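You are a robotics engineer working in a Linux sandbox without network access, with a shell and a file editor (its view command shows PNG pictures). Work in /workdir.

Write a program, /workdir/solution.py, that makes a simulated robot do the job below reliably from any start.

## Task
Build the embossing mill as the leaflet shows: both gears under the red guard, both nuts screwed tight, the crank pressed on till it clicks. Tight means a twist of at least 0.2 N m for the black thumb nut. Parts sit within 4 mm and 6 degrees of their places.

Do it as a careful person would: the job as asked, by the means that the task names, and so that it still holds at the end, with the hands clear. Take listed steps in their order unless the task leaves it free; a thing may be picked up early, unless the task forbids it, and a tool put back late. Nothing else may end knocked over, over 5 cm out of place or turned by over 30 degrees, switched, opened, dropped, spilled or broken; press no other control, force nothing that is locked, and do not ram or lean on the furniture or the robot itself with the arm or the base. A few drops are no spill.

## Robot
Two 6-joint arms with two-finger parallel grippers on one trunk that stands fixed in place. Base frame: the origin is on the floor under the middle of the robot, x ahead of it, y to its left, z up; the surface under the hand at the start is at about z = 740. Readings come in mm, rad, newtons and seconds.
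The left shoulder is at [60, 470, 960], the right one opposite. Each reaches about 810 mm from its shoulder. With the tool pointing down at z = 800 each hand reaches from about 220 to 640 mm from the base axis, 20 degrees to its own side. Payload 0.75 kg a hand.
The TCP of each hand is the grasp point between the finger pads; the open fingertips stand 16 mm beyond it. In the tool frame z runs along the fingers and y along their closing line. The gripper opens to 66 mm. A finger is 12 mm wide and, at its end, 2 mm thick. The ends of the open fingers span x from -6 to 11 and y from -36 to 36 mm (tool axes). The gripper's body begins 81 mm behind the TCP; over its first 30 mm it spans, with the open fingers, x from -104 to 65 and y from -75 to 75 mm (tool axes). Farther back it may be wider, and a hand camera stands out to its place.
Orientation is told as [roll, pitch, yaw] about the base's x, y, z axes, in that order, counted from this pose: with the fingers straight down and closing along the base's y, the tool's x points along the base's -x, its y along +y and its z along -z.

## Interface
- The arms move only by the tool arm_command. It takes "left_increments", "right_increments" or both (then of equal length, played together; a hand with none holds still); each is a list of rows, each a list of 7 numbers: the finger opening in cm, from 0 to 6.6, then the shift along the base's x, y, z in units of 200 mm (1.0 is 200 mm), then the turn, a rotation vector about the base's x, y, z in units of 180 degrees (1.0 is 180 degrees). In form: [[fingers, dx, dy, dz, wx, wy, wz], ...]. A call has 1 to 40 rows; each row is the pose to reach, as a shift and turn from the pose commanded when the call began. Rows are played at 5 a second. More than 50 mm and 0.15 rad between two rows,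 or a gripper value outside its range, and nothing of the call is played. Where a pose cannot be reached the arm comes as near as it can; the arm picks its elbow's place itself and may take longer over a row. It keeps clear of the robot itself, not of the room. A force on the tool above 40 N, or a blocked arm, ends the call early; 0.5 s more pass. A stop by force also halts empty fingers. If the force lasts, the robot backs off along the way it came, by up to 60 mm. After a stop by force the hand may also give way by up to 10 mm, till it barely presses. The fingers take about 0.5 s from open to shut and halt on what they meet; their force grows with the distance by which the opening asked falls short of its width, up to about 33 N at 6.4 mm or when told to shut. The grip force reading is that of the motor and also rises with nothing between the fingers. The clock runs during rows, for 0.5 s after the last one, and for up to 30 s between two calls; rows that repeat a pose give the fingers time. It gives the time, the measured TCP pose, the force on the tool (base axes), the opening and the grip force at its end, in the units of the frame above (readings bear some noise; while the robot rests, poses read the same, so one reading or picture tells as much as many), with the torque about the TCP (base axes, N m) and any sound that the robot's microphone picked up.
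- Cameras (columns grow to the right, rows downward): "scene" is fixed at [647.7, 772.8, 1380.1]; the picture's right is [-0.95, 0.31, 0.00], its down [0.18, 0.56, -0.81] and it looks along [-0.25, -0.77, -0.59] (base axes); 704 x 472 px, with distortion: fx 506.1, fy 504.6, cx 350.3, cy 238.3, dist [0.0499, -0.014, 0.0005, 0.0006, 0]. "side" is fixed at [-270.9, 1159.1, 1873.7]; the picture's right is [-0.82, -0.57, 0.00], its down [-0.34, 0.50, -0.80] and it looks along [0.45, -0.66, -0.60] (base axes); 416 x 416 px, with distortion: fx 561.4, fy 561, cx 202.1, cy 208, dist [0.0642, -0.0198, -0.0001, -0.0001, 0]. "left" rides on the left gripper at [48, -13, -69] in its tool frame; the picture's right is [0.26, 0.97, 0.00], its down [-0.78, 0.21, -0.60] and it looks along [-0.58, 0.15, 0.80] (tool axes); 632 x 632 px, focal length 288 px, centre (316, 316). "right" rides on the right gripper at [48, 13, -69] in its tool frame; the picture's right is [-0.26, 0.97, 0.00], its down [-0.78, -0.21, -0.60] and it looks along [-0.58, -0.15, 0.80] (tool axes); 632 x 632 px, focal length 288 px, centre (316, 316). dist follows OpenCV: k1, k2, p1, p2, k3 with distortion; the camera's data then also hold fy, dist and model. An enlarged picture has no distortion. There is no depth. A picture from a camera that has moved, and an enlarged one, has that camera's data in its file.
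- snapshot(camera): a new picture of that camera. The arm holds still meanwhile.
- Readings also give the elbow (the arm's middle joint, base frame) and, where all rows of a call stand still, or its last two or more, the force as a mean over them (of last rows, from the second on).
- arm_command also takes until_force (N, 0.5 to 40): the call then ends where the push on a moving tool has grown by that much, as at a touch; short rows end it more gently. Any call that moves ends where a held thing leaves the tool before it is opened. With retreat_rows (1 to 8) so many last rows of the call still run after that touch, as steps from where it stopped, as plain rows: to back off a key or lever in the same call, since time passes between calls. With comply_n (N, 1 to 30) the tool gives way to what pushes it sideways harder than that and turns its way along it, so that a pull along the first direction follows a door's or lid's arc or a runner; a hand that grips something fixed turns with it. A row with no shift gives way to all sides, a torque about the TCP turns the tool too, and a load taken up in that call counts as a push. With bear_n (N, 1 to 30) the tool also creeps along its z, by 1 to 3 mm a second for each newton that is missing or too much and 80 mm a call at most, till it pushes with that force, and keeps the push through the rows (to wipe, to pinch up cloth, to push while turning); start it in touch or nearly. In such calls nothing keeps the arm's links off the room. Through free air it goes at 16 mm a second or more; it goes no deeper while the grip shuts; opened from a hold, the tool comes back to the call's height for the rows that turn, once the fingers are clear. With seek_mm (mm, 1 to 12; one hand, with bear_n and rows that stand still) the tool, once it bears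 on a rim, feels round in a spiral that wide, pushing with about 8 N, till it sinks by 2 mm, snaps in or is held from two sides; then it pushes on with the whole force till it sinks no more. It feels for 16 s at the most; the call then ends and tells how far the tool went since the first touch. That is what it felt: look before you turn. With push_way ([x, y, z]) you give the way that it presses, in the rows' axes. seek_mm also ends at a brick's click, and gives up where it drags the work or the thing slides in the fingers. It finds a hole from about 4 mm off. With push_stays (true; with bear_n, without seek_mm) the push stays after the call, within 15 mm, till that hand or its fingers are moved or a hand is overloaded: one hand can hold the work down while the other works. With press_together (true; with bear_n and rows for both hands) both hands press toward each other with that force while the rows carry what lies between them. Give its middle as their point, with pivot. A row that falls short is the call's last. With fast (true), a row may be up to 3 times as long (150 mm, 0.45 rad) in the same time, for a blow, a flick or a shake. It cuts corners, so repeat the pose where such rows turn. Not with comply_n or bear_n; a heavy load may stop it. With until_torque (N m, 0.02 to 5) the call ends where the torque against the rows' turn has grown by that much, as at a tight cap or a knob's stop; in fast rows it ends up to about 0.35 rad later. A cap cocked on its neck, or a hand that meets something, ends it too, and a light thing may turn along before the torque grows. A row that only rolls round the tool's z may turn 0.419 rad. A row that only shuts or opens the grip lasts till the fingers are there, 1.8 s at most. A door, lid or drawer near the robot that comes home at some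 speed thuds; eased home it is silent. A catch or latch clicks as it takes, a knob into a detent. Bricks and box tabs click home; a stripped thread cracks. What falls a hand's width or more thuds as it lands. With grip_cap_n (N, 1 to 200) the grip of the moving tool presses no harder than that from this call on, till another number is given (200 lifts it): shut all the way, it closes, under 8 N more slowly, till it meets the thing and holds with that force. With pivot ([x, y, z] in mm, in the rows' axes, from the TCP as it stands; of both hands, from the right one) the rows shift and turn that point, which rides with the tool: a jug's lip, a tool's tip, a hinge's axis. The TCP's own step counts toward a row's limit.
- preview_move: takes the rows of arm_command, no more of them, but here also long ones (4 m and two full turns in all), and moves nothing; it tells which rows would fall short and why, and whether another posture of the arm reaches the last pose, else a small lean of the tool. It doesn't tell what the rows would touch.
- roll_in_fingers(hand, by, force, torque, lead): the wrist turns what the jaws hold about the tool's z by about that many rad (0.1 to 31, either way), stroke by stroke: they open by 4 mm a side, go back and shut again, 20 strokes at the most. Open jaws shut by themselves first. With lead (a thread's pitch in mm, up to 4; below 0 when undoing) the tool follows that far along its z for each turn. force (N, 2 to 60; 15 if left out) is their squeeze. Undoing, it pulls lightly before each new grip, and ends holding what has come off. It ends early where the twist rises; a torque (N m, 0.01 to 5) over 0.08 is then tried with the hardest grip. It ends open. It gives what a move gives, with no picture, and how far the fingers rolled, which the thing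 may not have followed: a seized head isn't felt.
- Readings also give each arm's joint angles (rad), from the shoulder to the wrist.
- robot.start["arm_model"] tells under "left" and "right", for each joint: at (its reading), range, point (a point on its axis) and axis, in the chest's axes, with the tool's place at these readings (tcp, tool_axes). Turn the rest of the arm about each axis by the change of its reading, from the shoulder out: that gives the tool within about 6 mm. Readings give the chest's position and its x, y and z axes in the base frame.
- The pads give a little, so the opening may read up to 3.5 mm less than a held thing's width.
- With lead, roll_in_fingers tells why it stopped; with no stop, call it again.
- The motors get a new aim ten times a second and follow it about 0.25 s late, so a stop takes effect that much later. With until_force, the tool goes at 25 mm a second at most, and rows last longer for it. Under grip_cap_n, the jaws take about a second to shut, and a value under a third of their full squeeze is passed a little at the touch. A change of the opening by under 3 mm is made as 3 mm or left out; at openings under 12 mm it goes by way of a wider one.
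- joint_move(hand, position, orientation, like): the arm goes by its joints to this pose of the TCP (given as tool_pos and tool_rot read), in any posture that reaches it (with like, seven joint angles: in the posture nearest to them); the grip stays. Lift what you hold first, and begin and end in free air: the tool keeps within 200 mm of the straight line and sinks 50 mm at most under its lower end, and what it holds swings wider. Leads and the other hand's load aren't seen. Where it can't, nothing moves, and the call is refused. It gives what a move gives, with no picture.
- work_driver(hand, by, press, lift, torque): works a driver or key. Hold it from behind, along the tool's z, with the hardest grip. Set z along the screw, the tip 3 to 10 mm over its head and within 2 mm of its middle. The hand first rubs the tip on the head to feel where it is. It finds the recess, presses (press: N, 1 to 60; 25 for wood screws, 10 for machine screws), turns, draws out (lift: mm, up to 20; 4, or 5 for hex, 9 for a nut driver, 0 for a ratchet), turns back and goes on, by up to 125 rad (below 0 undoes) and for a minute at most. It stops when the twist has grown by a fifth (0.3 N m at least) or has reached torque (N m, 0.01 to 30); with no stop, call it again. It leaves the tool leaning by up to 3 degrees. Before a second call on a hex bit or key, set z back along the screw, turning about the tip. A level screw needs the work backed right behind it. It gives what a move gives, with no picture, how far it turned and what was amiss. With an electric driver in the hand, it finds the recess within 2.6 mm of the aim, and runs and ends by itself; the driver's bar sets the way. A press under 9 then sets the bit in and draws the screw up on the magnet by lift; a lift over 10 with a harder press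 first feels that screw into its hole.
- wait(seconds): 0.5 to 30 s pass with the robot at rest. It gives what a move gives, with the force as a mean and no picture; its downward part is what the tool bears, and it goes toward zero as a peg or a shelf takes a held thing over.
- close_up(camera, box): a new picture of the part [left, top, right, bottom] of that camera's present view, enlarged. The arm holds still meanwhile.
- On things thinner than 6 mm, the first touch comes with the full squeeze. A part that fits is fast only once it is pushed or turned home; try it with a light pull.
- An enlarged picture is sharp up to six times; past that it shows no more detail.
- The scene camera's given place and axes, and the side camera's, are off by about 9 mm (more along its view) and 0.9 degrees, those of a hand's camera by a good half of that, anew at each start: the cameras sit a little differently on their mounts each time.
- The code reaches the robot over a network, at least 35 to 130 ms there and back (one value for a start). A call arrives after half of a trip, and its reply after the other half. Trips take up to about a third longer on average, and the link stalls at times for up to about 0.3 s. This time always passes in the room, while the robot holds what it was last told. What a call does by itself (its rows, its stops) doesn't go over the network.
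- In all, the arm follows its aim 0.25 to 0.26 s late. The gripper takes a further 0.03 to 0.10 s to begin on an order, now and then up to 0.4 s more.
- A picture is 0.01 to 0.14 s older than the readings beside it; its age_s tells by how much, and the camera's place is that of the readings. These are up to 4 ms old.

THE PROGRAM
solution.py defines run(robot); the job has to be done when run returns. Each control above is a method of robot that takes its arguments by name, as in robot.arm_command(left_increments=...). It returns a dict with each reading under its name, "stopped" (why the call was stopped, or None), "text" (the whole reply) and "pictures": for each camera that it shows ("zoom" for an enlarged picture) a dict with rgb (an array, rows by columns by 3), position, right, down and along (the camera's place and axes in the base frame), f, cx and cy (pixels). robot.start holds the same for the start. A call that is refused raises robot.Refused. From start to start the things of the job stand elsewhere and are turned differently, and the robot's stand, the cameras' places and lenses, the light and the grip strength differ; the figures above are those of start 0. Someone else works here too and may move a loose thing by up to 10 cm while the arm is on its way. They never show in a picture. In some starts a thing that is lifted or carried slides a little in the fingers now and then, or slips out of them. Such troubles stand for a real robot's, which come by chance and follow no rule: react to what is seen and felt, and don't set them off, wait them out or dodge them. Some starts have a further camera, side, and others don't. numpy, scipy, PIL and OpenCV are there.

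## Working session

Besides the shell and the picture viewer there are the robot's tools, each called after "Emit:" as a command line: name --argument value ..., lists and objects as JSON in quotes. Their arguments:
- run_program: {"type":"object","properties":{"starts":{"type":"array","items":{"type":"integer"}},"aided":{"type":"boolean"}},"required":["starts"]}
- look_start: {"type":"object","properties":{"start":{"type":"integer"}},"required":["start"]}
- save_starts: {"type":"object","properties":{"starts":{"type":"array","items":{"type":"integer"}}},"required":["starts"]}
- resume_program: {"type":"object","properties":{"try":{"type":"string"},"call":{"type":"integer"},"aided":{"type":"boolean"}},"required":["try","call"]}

Start 0 reads:
clock: 0.0
left_tool_pos: [333.7, 118.2, 1007.1]
left_tool_rot: [0.012, 0.007, -0.001]
left_wrist_force: [0.1, -0.2, -0.3]
left_wrist_torque: [-0.03, -0.02, -0.02]
left_finger_gap: 66.0
left_gripper_force: 0.1
left_joint angles: [0.911, 0.314, 0.0, 1.325, -0.002, 1.517, 0.908]
left_elbow: [152.1, 352.0, 1227.1]
right_tool_pos: [340.6, -98.4, 1042.8]
right_tool_rot: [-0.012, 0.009, 0.0]
right_wrist_force: [0.9, -0.5, 0.3]
right_wrist_torque: [0.03, -0.01, -0.02]
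right_finger_gap: 66.0
right_gripper_force: 0.0
right_joint angles: [0.925, 0.393, 0.0, 1.084, 0.0, 1.681, 0.923]
right_elbow: [162.0, -333.9, 1214.0]
chest position: [0.1, -0.0, 959.8]
chest axes: [[1.0, 0.0, 0.0], [0.0, 1.0, 0.0], [0.0, 0.0, 1.0]]
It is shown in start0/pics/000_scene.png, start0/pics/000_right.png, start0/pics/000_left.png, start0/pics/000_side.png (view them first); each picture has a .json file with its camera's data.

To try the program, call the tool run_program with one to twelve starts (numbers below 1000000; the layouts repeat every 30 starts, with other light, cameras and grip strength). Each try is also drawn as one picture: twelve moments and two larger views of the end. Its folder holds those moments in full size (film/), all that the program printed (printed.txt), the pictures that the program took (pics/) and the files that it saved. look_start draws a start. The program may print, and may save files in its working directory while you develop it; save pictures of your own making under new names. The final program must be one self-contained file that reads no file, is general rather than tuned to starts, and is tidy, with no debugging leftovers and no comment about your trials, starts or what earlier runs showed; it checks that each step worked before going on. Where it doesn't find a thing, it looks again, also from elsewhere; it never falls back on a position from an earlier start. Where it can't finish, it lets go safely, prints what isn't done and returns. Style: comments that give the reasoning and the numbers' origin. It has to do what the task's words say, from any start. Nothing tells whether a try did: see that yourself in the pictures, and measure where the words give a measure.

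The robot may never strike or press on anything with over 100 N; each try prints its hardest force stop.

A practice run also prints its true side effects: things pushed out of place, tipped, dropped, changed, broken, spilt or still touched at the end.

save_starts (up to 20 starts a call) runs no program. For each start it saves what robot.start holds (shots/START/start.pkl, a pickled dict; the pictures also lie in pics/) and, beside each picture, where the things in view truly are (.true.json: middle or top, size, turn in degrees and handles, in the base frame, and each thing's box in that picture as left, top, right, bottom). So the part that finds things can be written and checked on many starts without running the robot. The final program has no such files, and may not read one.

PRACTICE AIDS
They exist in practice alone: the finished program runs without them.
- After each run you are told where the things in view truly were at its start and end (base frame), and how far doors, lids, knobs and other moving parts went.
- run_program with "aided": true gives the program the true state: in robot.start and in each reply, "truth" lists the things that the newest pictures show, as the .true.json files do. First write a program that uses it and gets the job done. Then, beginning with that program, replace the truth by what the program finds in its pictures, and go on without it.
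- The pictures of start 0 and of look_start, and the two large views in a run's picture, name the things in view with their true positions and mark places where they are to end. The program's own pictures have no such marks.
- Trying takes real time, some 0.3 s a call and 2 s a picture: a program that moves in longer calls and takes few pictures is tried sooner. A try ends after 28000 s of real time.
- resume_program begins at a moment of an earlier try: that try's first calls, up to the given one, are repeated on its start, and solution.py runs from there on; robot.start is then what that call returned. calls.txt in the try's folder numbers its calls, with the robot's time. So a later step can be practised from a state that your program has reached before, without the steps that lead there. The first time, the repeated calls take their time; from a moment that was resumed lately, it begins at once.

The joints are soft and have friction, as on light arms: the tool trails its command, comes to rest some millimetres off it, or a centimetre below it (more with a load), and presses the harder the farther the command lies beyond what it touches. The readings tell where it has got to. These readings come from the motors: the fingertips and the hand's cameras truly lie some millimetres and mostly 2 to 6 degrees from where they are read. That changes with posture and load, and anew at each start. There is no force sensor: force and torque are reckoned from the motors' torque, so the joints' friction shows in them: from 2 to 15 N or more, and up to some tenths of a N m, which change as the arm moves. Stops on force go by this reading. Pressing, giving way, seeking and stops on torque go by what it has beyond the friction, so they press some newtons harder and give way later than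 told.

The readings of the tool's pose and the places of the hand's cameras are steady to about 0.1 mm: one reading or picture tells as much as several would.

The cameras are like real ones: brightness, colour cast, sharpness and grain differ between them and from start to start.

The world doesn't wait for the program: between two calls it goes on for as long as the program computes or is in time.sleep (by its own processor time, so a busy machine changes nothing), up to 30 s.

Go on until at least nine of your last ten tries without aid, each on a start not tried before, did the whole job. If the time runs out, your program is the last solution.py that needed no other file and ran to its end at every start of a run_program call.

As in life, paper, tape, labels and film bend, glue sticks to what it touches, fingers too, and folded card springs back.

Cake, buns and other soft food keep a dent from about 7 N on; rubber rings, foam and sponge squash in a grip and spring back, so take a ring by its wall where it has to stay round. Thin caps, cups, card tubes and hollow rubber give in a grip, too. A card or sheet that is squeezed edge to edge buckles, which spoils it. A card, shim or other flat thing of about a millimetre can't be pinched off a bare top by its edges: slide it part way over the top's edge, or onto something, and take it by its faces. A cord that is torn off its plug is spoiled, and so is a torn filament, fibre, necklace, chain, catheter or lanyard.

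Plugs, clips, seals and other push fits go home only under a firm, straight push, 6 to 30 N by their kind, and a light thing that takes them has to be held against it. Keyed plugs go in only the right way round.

```bash
cd /workdir; ls -laR . | head -50; cat start0/pics/*.json; nproc; free -g; python3 -V
```

```text
.:
total 16
drwxr-xr-x  4 agent agent 4096 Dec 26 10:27 .
drwxr-xr-x 22 root  root  4096 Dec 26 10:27 ..
drwxr-xr-x  2 agent agent 4096 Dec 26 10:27 pics
drwxr-xr-x  3 agent agent 4096 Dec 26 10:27 start0

./pics:
total 8
drwxr-xr-x 2 agent agent 4096 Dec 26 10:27 .
drwxr-xr-x 4 agent agent 4096 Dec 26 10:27 ..

./start0:
total 12
drwxr-xr-x 3 agent agent 4096 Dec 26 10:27 .
drwxr-xr-x 4 agent agent 4096 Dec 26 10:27 ..
drwxr-xr-x 2 agent agent 4096 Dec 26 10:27 pics

./start0/pics:
total 1692
drwxr-xr-x 2 agent agent   4096 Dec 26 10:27 .
drwxr-xr-x 3 agent agent   4096 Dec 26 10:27 ..
-rw-r--r-- 1 agent agent    194 Jan  1  1970 000_left.json
-rw-r--r-- 1 agent agent 489992 Jan  1  1970 000_left.png
-rw-r--r-- 1 agent agent    197 Jan  1  1970 000_right.json
-rw-r--r-- 1 agent agent 458137 Jan  1  1970 000_right.png
-rw-r--r-- 1 agent agent    272 Jan  1  1970 000_scene.json
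-rw-r--r-- 1 agent agent 466764 Jan  1  1970 000_scene.png
-rw-r--r-- 1 agent agent    277 Jan  1  1970 000_side.json
-rw-r--r-- 1 agent agent 288219 Jan  1  1970 000_side.png
{"position": [288.4, 103.6, 1075.4], "right": [-0.2537, 0.9671, 0.0141], "down": [0.781, 0.1962, 0.593], "along": [0.5707, 0.1615, -0.8051], "f": 288.4, "cx": 316.0, "cy": 316.0, "age_s": 0.043}{"position": [293.6, -84.3, 1113.7], "right": [0.2559, 0.9666, -0.0134], "down": [0.7812, -0.1987, 0.5917], "along": [0.5693, -0.1619, -0.806], "f": 288.4, "cx": 316.0, "cy": 316.0, "age_s": 0.032}{"position": [647.7, 772.8, 1380.1], "right": [-0.9508, 0.3099, 0.0], "down": [0.1835, 0.5631, -0.8058], "along": [-0.2497, -0.7661, -0.5922], "f": 506.1, "cx": 350.3, "cy": 238.3, "fy": 504.6, "dist": [0.0499, -0.014, 0.0005, 0.0006, 0], "model": "radial", "age_s": 0.03}{"position": [-270.9, 1159.1, 1873.7], "right": [-0.8243, -0.5661, 0.0], "down": [-0.3412, 0.4968, -0.798], "along": [0.4518, -0.6578, -0.6027], "f": 561.4, "cx": 202.1, "cy": 208.0, "fy": 561.0, "dist": [0.0642, -0.0198, -0.0001, -0.0001, 0], "model": "radial", "age_s": 0.04}2
               total        used        free      shared  buff/cache   available
Mem:               3           0           3           0           0           3
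Swap:              0           0           0
Python 3.13.15
```

View /workdir/start0/pics/000_scene.png

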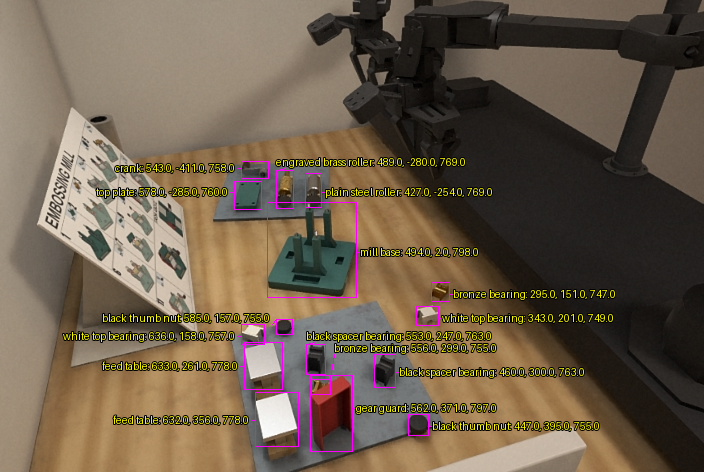

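View /workdir/start0/pics/000_right.png

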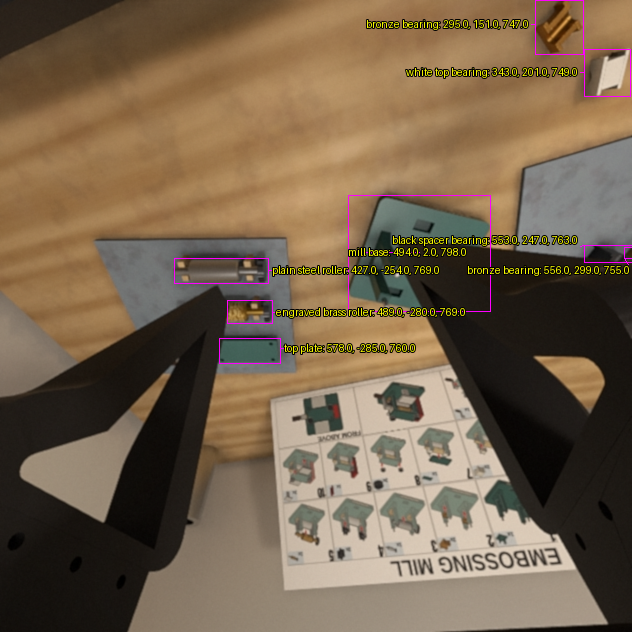

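View /workdir/start0/pics/000_left.png

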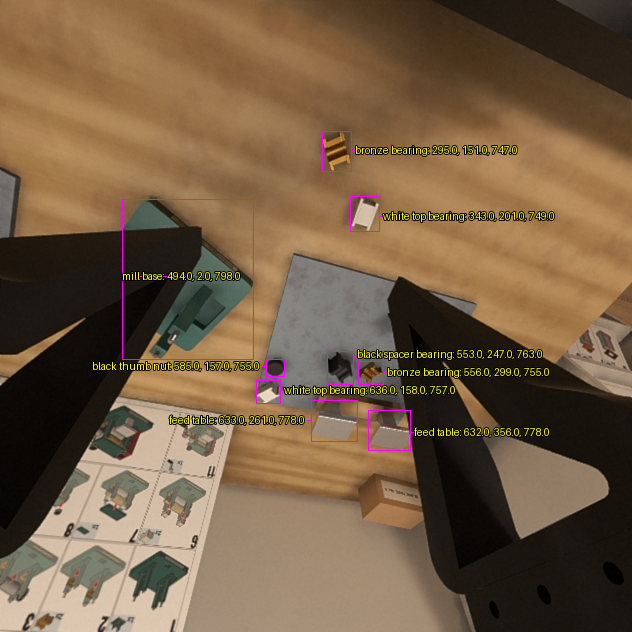

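View /workdir/start0/pics/000_side.png

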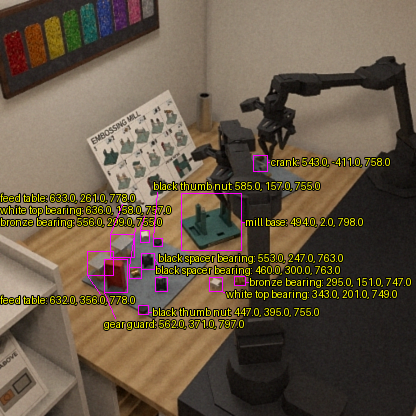

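Emit:
save_starts --starts '[0,1,2,3,4,5,6,7,8,9,10,11,12,13,14,15,16,17,18,19]'

```text
shots/0: start.pkl, pics/000_scene.true.json, pics/000_right.true.json, pics/000_left.true.json, pics/000_side.true.json
shots/1: start.pkl, pics/000_scene.true.json, pics/000_right.true.json, pics/000_left.true.json, pics/000_side.true.json
shots/2: start.pkl, pics/000_scene.true.json, pics/000_right.true.json, pics/000_left.true.json, pics/000_side.true.json
shots/3: start.pkl, pics/000_scene.true.json, pics/000_right.true.json, pics/000_left.true.json, pics/000_side.true.json
shots/4: start.pkl, pics/000_scene.true.json, pics/000_right.true.json, pics/000_left.true.json, pics/000_side.true.json
shots/5: start.pkl, pics/000_scene.true.json, pics/000_right.true.json, pics/000_left.true.json, pics/000_side.true.json
shots/6: start.pkl, pics/000_scene.true.json, pics/000_right.true.json, pics/000_left.true.json, pics/000_side.true.json
shots/7: start.pkl, pics/000_scene.true.json, pics/000_right.true.json, pics/000_left.true.json, pics/000_side.true.json
shots/8: start.pkl, pics/000_scene.true.json, pics/000_right.true.json, pics/000_left.true.json, pics/000_side.true.json
shots/9: start.pkl, pics/000_scene.true.json, pics/000_right.true.json, pics/000_left.true.json, pics/000_side.true.json
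shots/10: start.pkl, pics/000_scene.true.json, pics/000_right.true.json, pics/000_left.true.json, pics/000_side.true.json
shots/11: start.pkl, pics/000_scene.true.json, pics/000_right.true.json, pics/000_left.true.json, pics/000_side.true.json
shots/12: start.pkl, pics/000_scene.true.json, pics/000_right.true.json, pics/000_left.true.json, pics/000_side.true.json
shots/13: start.pkl, pics/000_scene.true.json, pics/000_right.true.json, pics/000_left.true.json, pics/000_side.true.json
shots/14: start.pkl, pics/000_scene.true.json, pics/000_right.true.json, pics/000_left.true.json, pics/000_side.true.json
shots/15: start.pkl, pics/000_scene.true.json, pics/000_right.true.json, pics/000_left.true.json, pics/000_side.true.json
shots/16: start.pkl, pics/000_scene.true.json, pics/000_right.true.json, pics/000_left.true.json, pics/000_side.true.json
shots/17: start.pkl, pics/000_scene.true.json, pics/000_right.true.json, pics/000_left.true.json, pics/000_side.true.json
shots/18: start.pkl, pics/000_scene.true.json, pics/000_right.true.json, pics/000_left.true.json, pics/000_side.true.json
shots/19: start.pkl, pics/000_scene.true.json, pics/000_right.true.json, pics/000_left.true.json, pics/000_side.true.json
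```

```bash
cd /workdir; ls -R shots/0; cat shots/0/pics/*scene*.true.json; python3 -c "
import pickle
d=pickle.load(open('shots/0/start.pkl','rb'))
for k,v in d.items():
    if k!='pictures': print(k,':',v)
"; pip list 2>/dev/null; which gcc g++ cc
```

```text
shots/0:
pics
start.pkl

shots/0/pics:
000_left.json
000_left.png
000_left.true.json
000_right.json
000_right.png
000_right.true.json
000_scene.json
000_scene.png
000_scene.true.json
000_side.json
000_side.png
000_side.true.json
{"time_s": 0.0, "things": [{"name": "mill base", "centre": [494.0, 2.0, 798.0], "size": [148.0, 144.0, 116.0], "yaw": -119.0, "tilt": 0, "foot_top_z": [740.0, 856.0], "box": [267, 202, 356, 297]}, {"name": "bronze bearing", "centre": [295.0, 151.0, 747.0], "size": [21.0, 30.0, 14.0], "yaw": -53.0, "tilt": 0, "foot_top_z": [740.0, 754.0], "box": [431, 282, 449, 301]}, {"name": "bronze bearing", "centre": [556.0, 299.0, 755.0], "size": [21.0, 30.0, 14.0], "yaw": 61.0, "tilt": 0, "foot_top_z": [748.0, 762.0], "box": [311, 379, 330, 394]}, {"name": "black spacer bearing", "centre": [460.0, 300.0, 763.0], "size": [21.0, 30.0, 31.0], "yaw": -48.0, "tilt": 0, "foot_top_z": [748.0, 779.0], "box": [374, 354, 395, 387]}, {"name": "black spacer bearing", "centre": [553.0, 247.0, 763.0], "size": [21.0, 30.0, 31.0], "yaw": 152.0, "tilt": 0, "foot_top_z": [748.0, 779.0], "box": [306, 344, 325, 374]}, {"name": "white top bearing", "centre": [343.0, 201.0, 749.0], "size": [21.0, 30.0, 18.0], "yaw": -89.0, "tilt": 0, "foot_top_z": [740.0, 758.0], "box": [416, 306, 438, 325]}, {"name": "white top bearing", "centre": [636.0, 158.0, 757.0], "size": [21.0, 30.0, 18.0], "yaw": -129.0, "tilt": 0, "foot_top_z": [748.0, 766.0], "box": [241, 324, 264, 344]}, {"name": "plain steel roller", "centre": [427.0, -254.0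, 769.0], "size": [30.0, 30.0, 122.0], "yaw": 165.0, "tilt": 90, "foot_top_z": [752.0, 786.0], "box": [305, 173, 321, 207]}, {"name": "engraved brass roller", "centre": [489.0, -280.0, 769.0], "size": [30.0, 30.0, 140.0], "yaw": 165.0, "tilt": 90, "foot_top_z": [752.0, 786.0], "box": [276, 170, 293, 208]}, {"name": "top plate", "centre": [578.0, -285.0, 760.0], "size": [108.0, 50.0, 8.0], "yaw": -105.0, "tilt": 0, "foot_top_z": [756.0, 764.0], "box": [234, 181, 261, 209]}, {"name": "feed table", "centre": [632.0, 356.0, 778.0], "size": [58.0, 44.0, 60.0], "yaw": -89.0, "tilt": 0, "foot_top_z": [748.0, 808.0], "box": [255, 392, 298, 446]}, {"name": "feed table", "centre": [633.0, 261.0, 778.0], "size": [58.0, 44.0, 60.0], "yaw": -89.0, "tilt": 0, "foot_top_z": [748.0, 808.0], "box": [244, 342, 282, 389]}, {"name": "gear guard", "centre": [562.0, 371.0, 797.0], "size": [19.0, 50.0, 99.0], "yaw": 109.0, "tilt": 0, "foot_top_z": [748.0, 847.0], "box": [310, 375, 352, 451]}, {"name": "black thumb nut", "centre": [447.0, 395.0, 755.0], "size": [26.0, 26.0, 14.0], "yaw": -108.0, "tilt": 0, "foot_top_z": [748.0, 762.0], "box": [408, 414, 428, 435]}, {"name": "black thumb nut", "centre": [585.0, 157.0, 755.0], "size": [26.0, 26.0, 14.0], "yaw": -58.0, "tilt": 0, "foot_top_z": [748.0, 762.0], "box": [276, 319, 292, 334]}, {"name": "crank", "centre": [543.0, -411.0, 758.0], "size": [68.0, 20.0, 62.0], "yaw": -15.0, "tilt": 90, "foot_top_z": [748.0, 768.0], "box": [241, 161, 268, 178]}]}stopped : None
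text : clock: 0.0
left_tool_pos: [333.7, 118.2, 1007.1]
left_tool_rot: [0.012, 0.007, -0.001]
left_wrist_force: [0.1, -0.2, -0.3]
left_wrist_torque: [-0.03, -0.02, -0.02]
left_finger_gap: 66.0
left_gripper_force: 0.1
left_joint angles: [0.911, 0.314, 0.0, 1.325, -0.002, 1.517, 0.908]
left_elbow: [152.1, 352.0, 1227.1]
right_tool_pos: [340.6, -98.4, 1042.8]
right_tool_rot: [-0.012, 0.009, 0.0]
right_wrist_force: [0.9, -0.5, 0.3]
right_wrist_torque: [0.03, -0.01, -0.02]
right_finger_gap: 66.0
right_gripper_force: 0.0
right_joint angles: [0.925, 0.393, 0.0, 1.084, 0.0, 1.681, 0.923]
right_elbow: [162.0, -333.9, 1214.0]
chest position: [0.1, -0.0, 959.8]
chest axes: [[1.0, 0.0, 0.0], [0.0, 1.0, 0.0], [0.0, 0.0, 1.0]]
clock : 0.0
left_tool_pos : [333.7, 118.2, 1007.1]
left_tool_rot : [0.012, 0.007, -0.001]
left_wrist_force : [0.1, -0.2, -0.3]
left_wrist_torque : [-0.03, -0.02, -0.02]
left_finger_gap : 66.0
left_gripper_force : 0.1
left_joint angles : [0.911, 0.314, 0.0, 1.325, -0.002, 1.517, 0.908]
left_elbow : [152.1, 352.0, 1227.1]
right_tool_pos : [340.6, -98.4, 1042.8]
right_tool_rot : [-0.012, 0.009, 0.0]
right_wrist_force : [0.9, -0.5, 0.3]
right_wrist_torque : [0.03, -0.01, -0.02]
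right_finger_gap : 66.0
right_gripper_force : 0.0
right_joint angles : [0.925, 0.393, 0.0, 1.084, 0.0, 1.681, 0.923]
right_elbow : [162.0, -333.9, 1214.0]
chest position : [0.1, -0.0, 959.8]
chest axes : [[1.0, 0.0, 0.0], [0.0, 1.0, 0.0], [0.0, 0.0, 1.0]]
arm_model : {'left': {'at': [0.91019, 0.31398, 0.0, 1.32453, -0.00105, 1.51721, 0.9074], 'range': [[-3.05433, 3.05433], [-1.81514, 1.22173], [0.0, 0.0], [0.03491, 3.10669], [-3.05433, 3.05433], [-1.8326, 2.19911], [-3.05433, 3.05433]], 'point': [[60.0, 470.0, -48.0], [60.0, 470.0, 0.0], [60.0, 470.0, 0.0], [151.6, 352.1, 266.9], [274.0, 194.5, 253.4], [335.3, 115.7, 246.6], [334.4, 117.0, 141.9]], 'axis': [[0.0, 0.0, -1.0], [0.7897, 0.6136, 0.0], [0.0, 0.0, 0.0], [0.7897, 0.6136, 0.0], [-0.6121, 0.7878, 0.0678], [0.7897, 0.6135, 0.0011], [0.0079, -0.0119, 0.9999]], 'slides': [False, False, False, False, False, False, False], 'tcp': [333.8, 118.1, 46.9], 'tool_axes': [[-1.0, 0.002, 0.0071], [0.0021, 0.9999, 0.0119], [-0.0071, 0.0119, -0.9999]]}, 'right': {'at': [0.9245, 0.3934, 0.0, 1.08333, 0.0, 1.68005, 0.92328], 'range': [[-3.05433, 3.05433], [-1.81514, 1.22173], [0.0, 0.0], [0.03491, 3.10669], [-3.05433, 3.05433], [-1.8326, 2.19911], [-3.05433, 3.05433]], 'point': [[60.0, -470.0, -48.1], [60.0, -470.0, 0.0], [60.0, -470.0, 0.0], [162.4, -334.3, 254.3], [282.3, -175.3, 273.1], [342.2, -95.8, 282.5], [341.3, -97.1, 177.7]], 'axis': [[0.0, 0.0, 1.0], [-0.7984, 0.6022, 0.0], [0.0, 0.0, 0.0], [-0.7984, 0.6022, 0.0], [0.5995, 0.7948, 0.094], [-0.7984, 0.6022, -0.0001], [-0.009, -0.0121, -0.9999]], 'slides': [False, False, False, False, False, False, False], 'tcp': [340.5, -98.3, 82.7], 'tool_axes': [[-1.0, -0.0005, 0.0083], [-0.0006, 0.9999, -0.0121], [-0.0083, -0.0121, -0.9999]]}}which: no gcc in (/usr/local/sbin:/usr/local/bin:/usr/sbin:/usr/bin:/sbin:/bin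)
which: no g++ in (/usr/local/sbin:/usr/local/bin:/usr/sbin:/usr/bin:/sbin:/bin)
which: no cc in (/usr/local/sbin:/usr/local/bin:/usr/sbin:/usr/bin:/sbin:/bin)
```

Emit:
save_starts --starts '[20,21,22,23,24,25,26,27,28,29]'

```text
shots/20: start.pkl, pics/000_scene.true.json, pics/000_right.true.json, pics/000_left.true.json, pics/000_side.true.json
shots/21: start.pkl, pics/000_scene.true.json, pics/000_right.true.json, pics/000_left.true.json, pics/000_side.true.json
shots/22: start.pkl, pics/000_scene.true.json, pics/000_right.true.json, pics/000_left.true.json, pics/000_side.true.json
shots/23: start.pkl, pics/000_scene.true.json, pics/000_right.true.json, pics/000_left.true.json, pics/000_side.true.json
shots/24: start.pkl, pics/000_scene.true.json, pics/000_right.true.json, pics/000_left.true.json, pics/000_side.true.json
shots/25: start.pkl, pics/000_scene.true.json, pics/000_right.true.json, pics/000_left.true.json, pics/000_side.true.json
shots/26: start.pkl, pics/000_scene.true.json, pics/000_right.true.json, pics/000_left.true.json, pics/000_side.true.json
shots/27: start.pkl, pics/000_scene.true.json, pics/000_right.true.json, pics/000_left.true.json, pics/000_side.true.json
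shots/28: start.pkl, pics/000_scene.true.json, pics/000_right.true.json, pics/000_left.true.json, pics/000_side.true.json
shots/29: start.pkl, pics/000_scene.true.json, pics/000_right.true.json, pics/000_left.true.json, pics/000_side.true.json
```

```bash
cd /workdir; python3 -c "
import numpy, scipy, cv2, PIL; print(numpy.__version__, scipy.__version__, cv2.__version__, PIL.__version__)
import importlib
for m in ['matplotlib','torch','sklearn','numba','mujoco','skimage']:
    try: importlib.import_module(m); print(m,'ok')
    except Exception as e: print(m,'no')
"
cat > /tmp/m.py <<'E'
import cv2,numpy as np
ims=[cv2.imread(f'/workdir/shots/{i}/pics/000_scene.png') for i in range(12)]
print([i.shape for i in ims])
ims=[cv2.resize(i,(640,430)) for i in ims]
cv2.imwrite('/tmp/m1.png',np.vstack([np.hstack(ims[i*3:i*3+3]) for i in range(4)]))
E
python3 /tmp/m.py
```

```text
2.3.5 1.16.1 4.12.0 12.3.0
matplotlib no
torch no
sklearn no
numba no
mujoco ok
skimage no
[(472, 704, 3), (472, 704, 3), (472, 704, 3), (472, 704, 3), (472, 704, 3), (472, 704, 3), (472, 704, 3), (472, 704, 3), (472, 704, 3), (472, 704, 3), (472, 704, 3), (472, 704, 3)]
```

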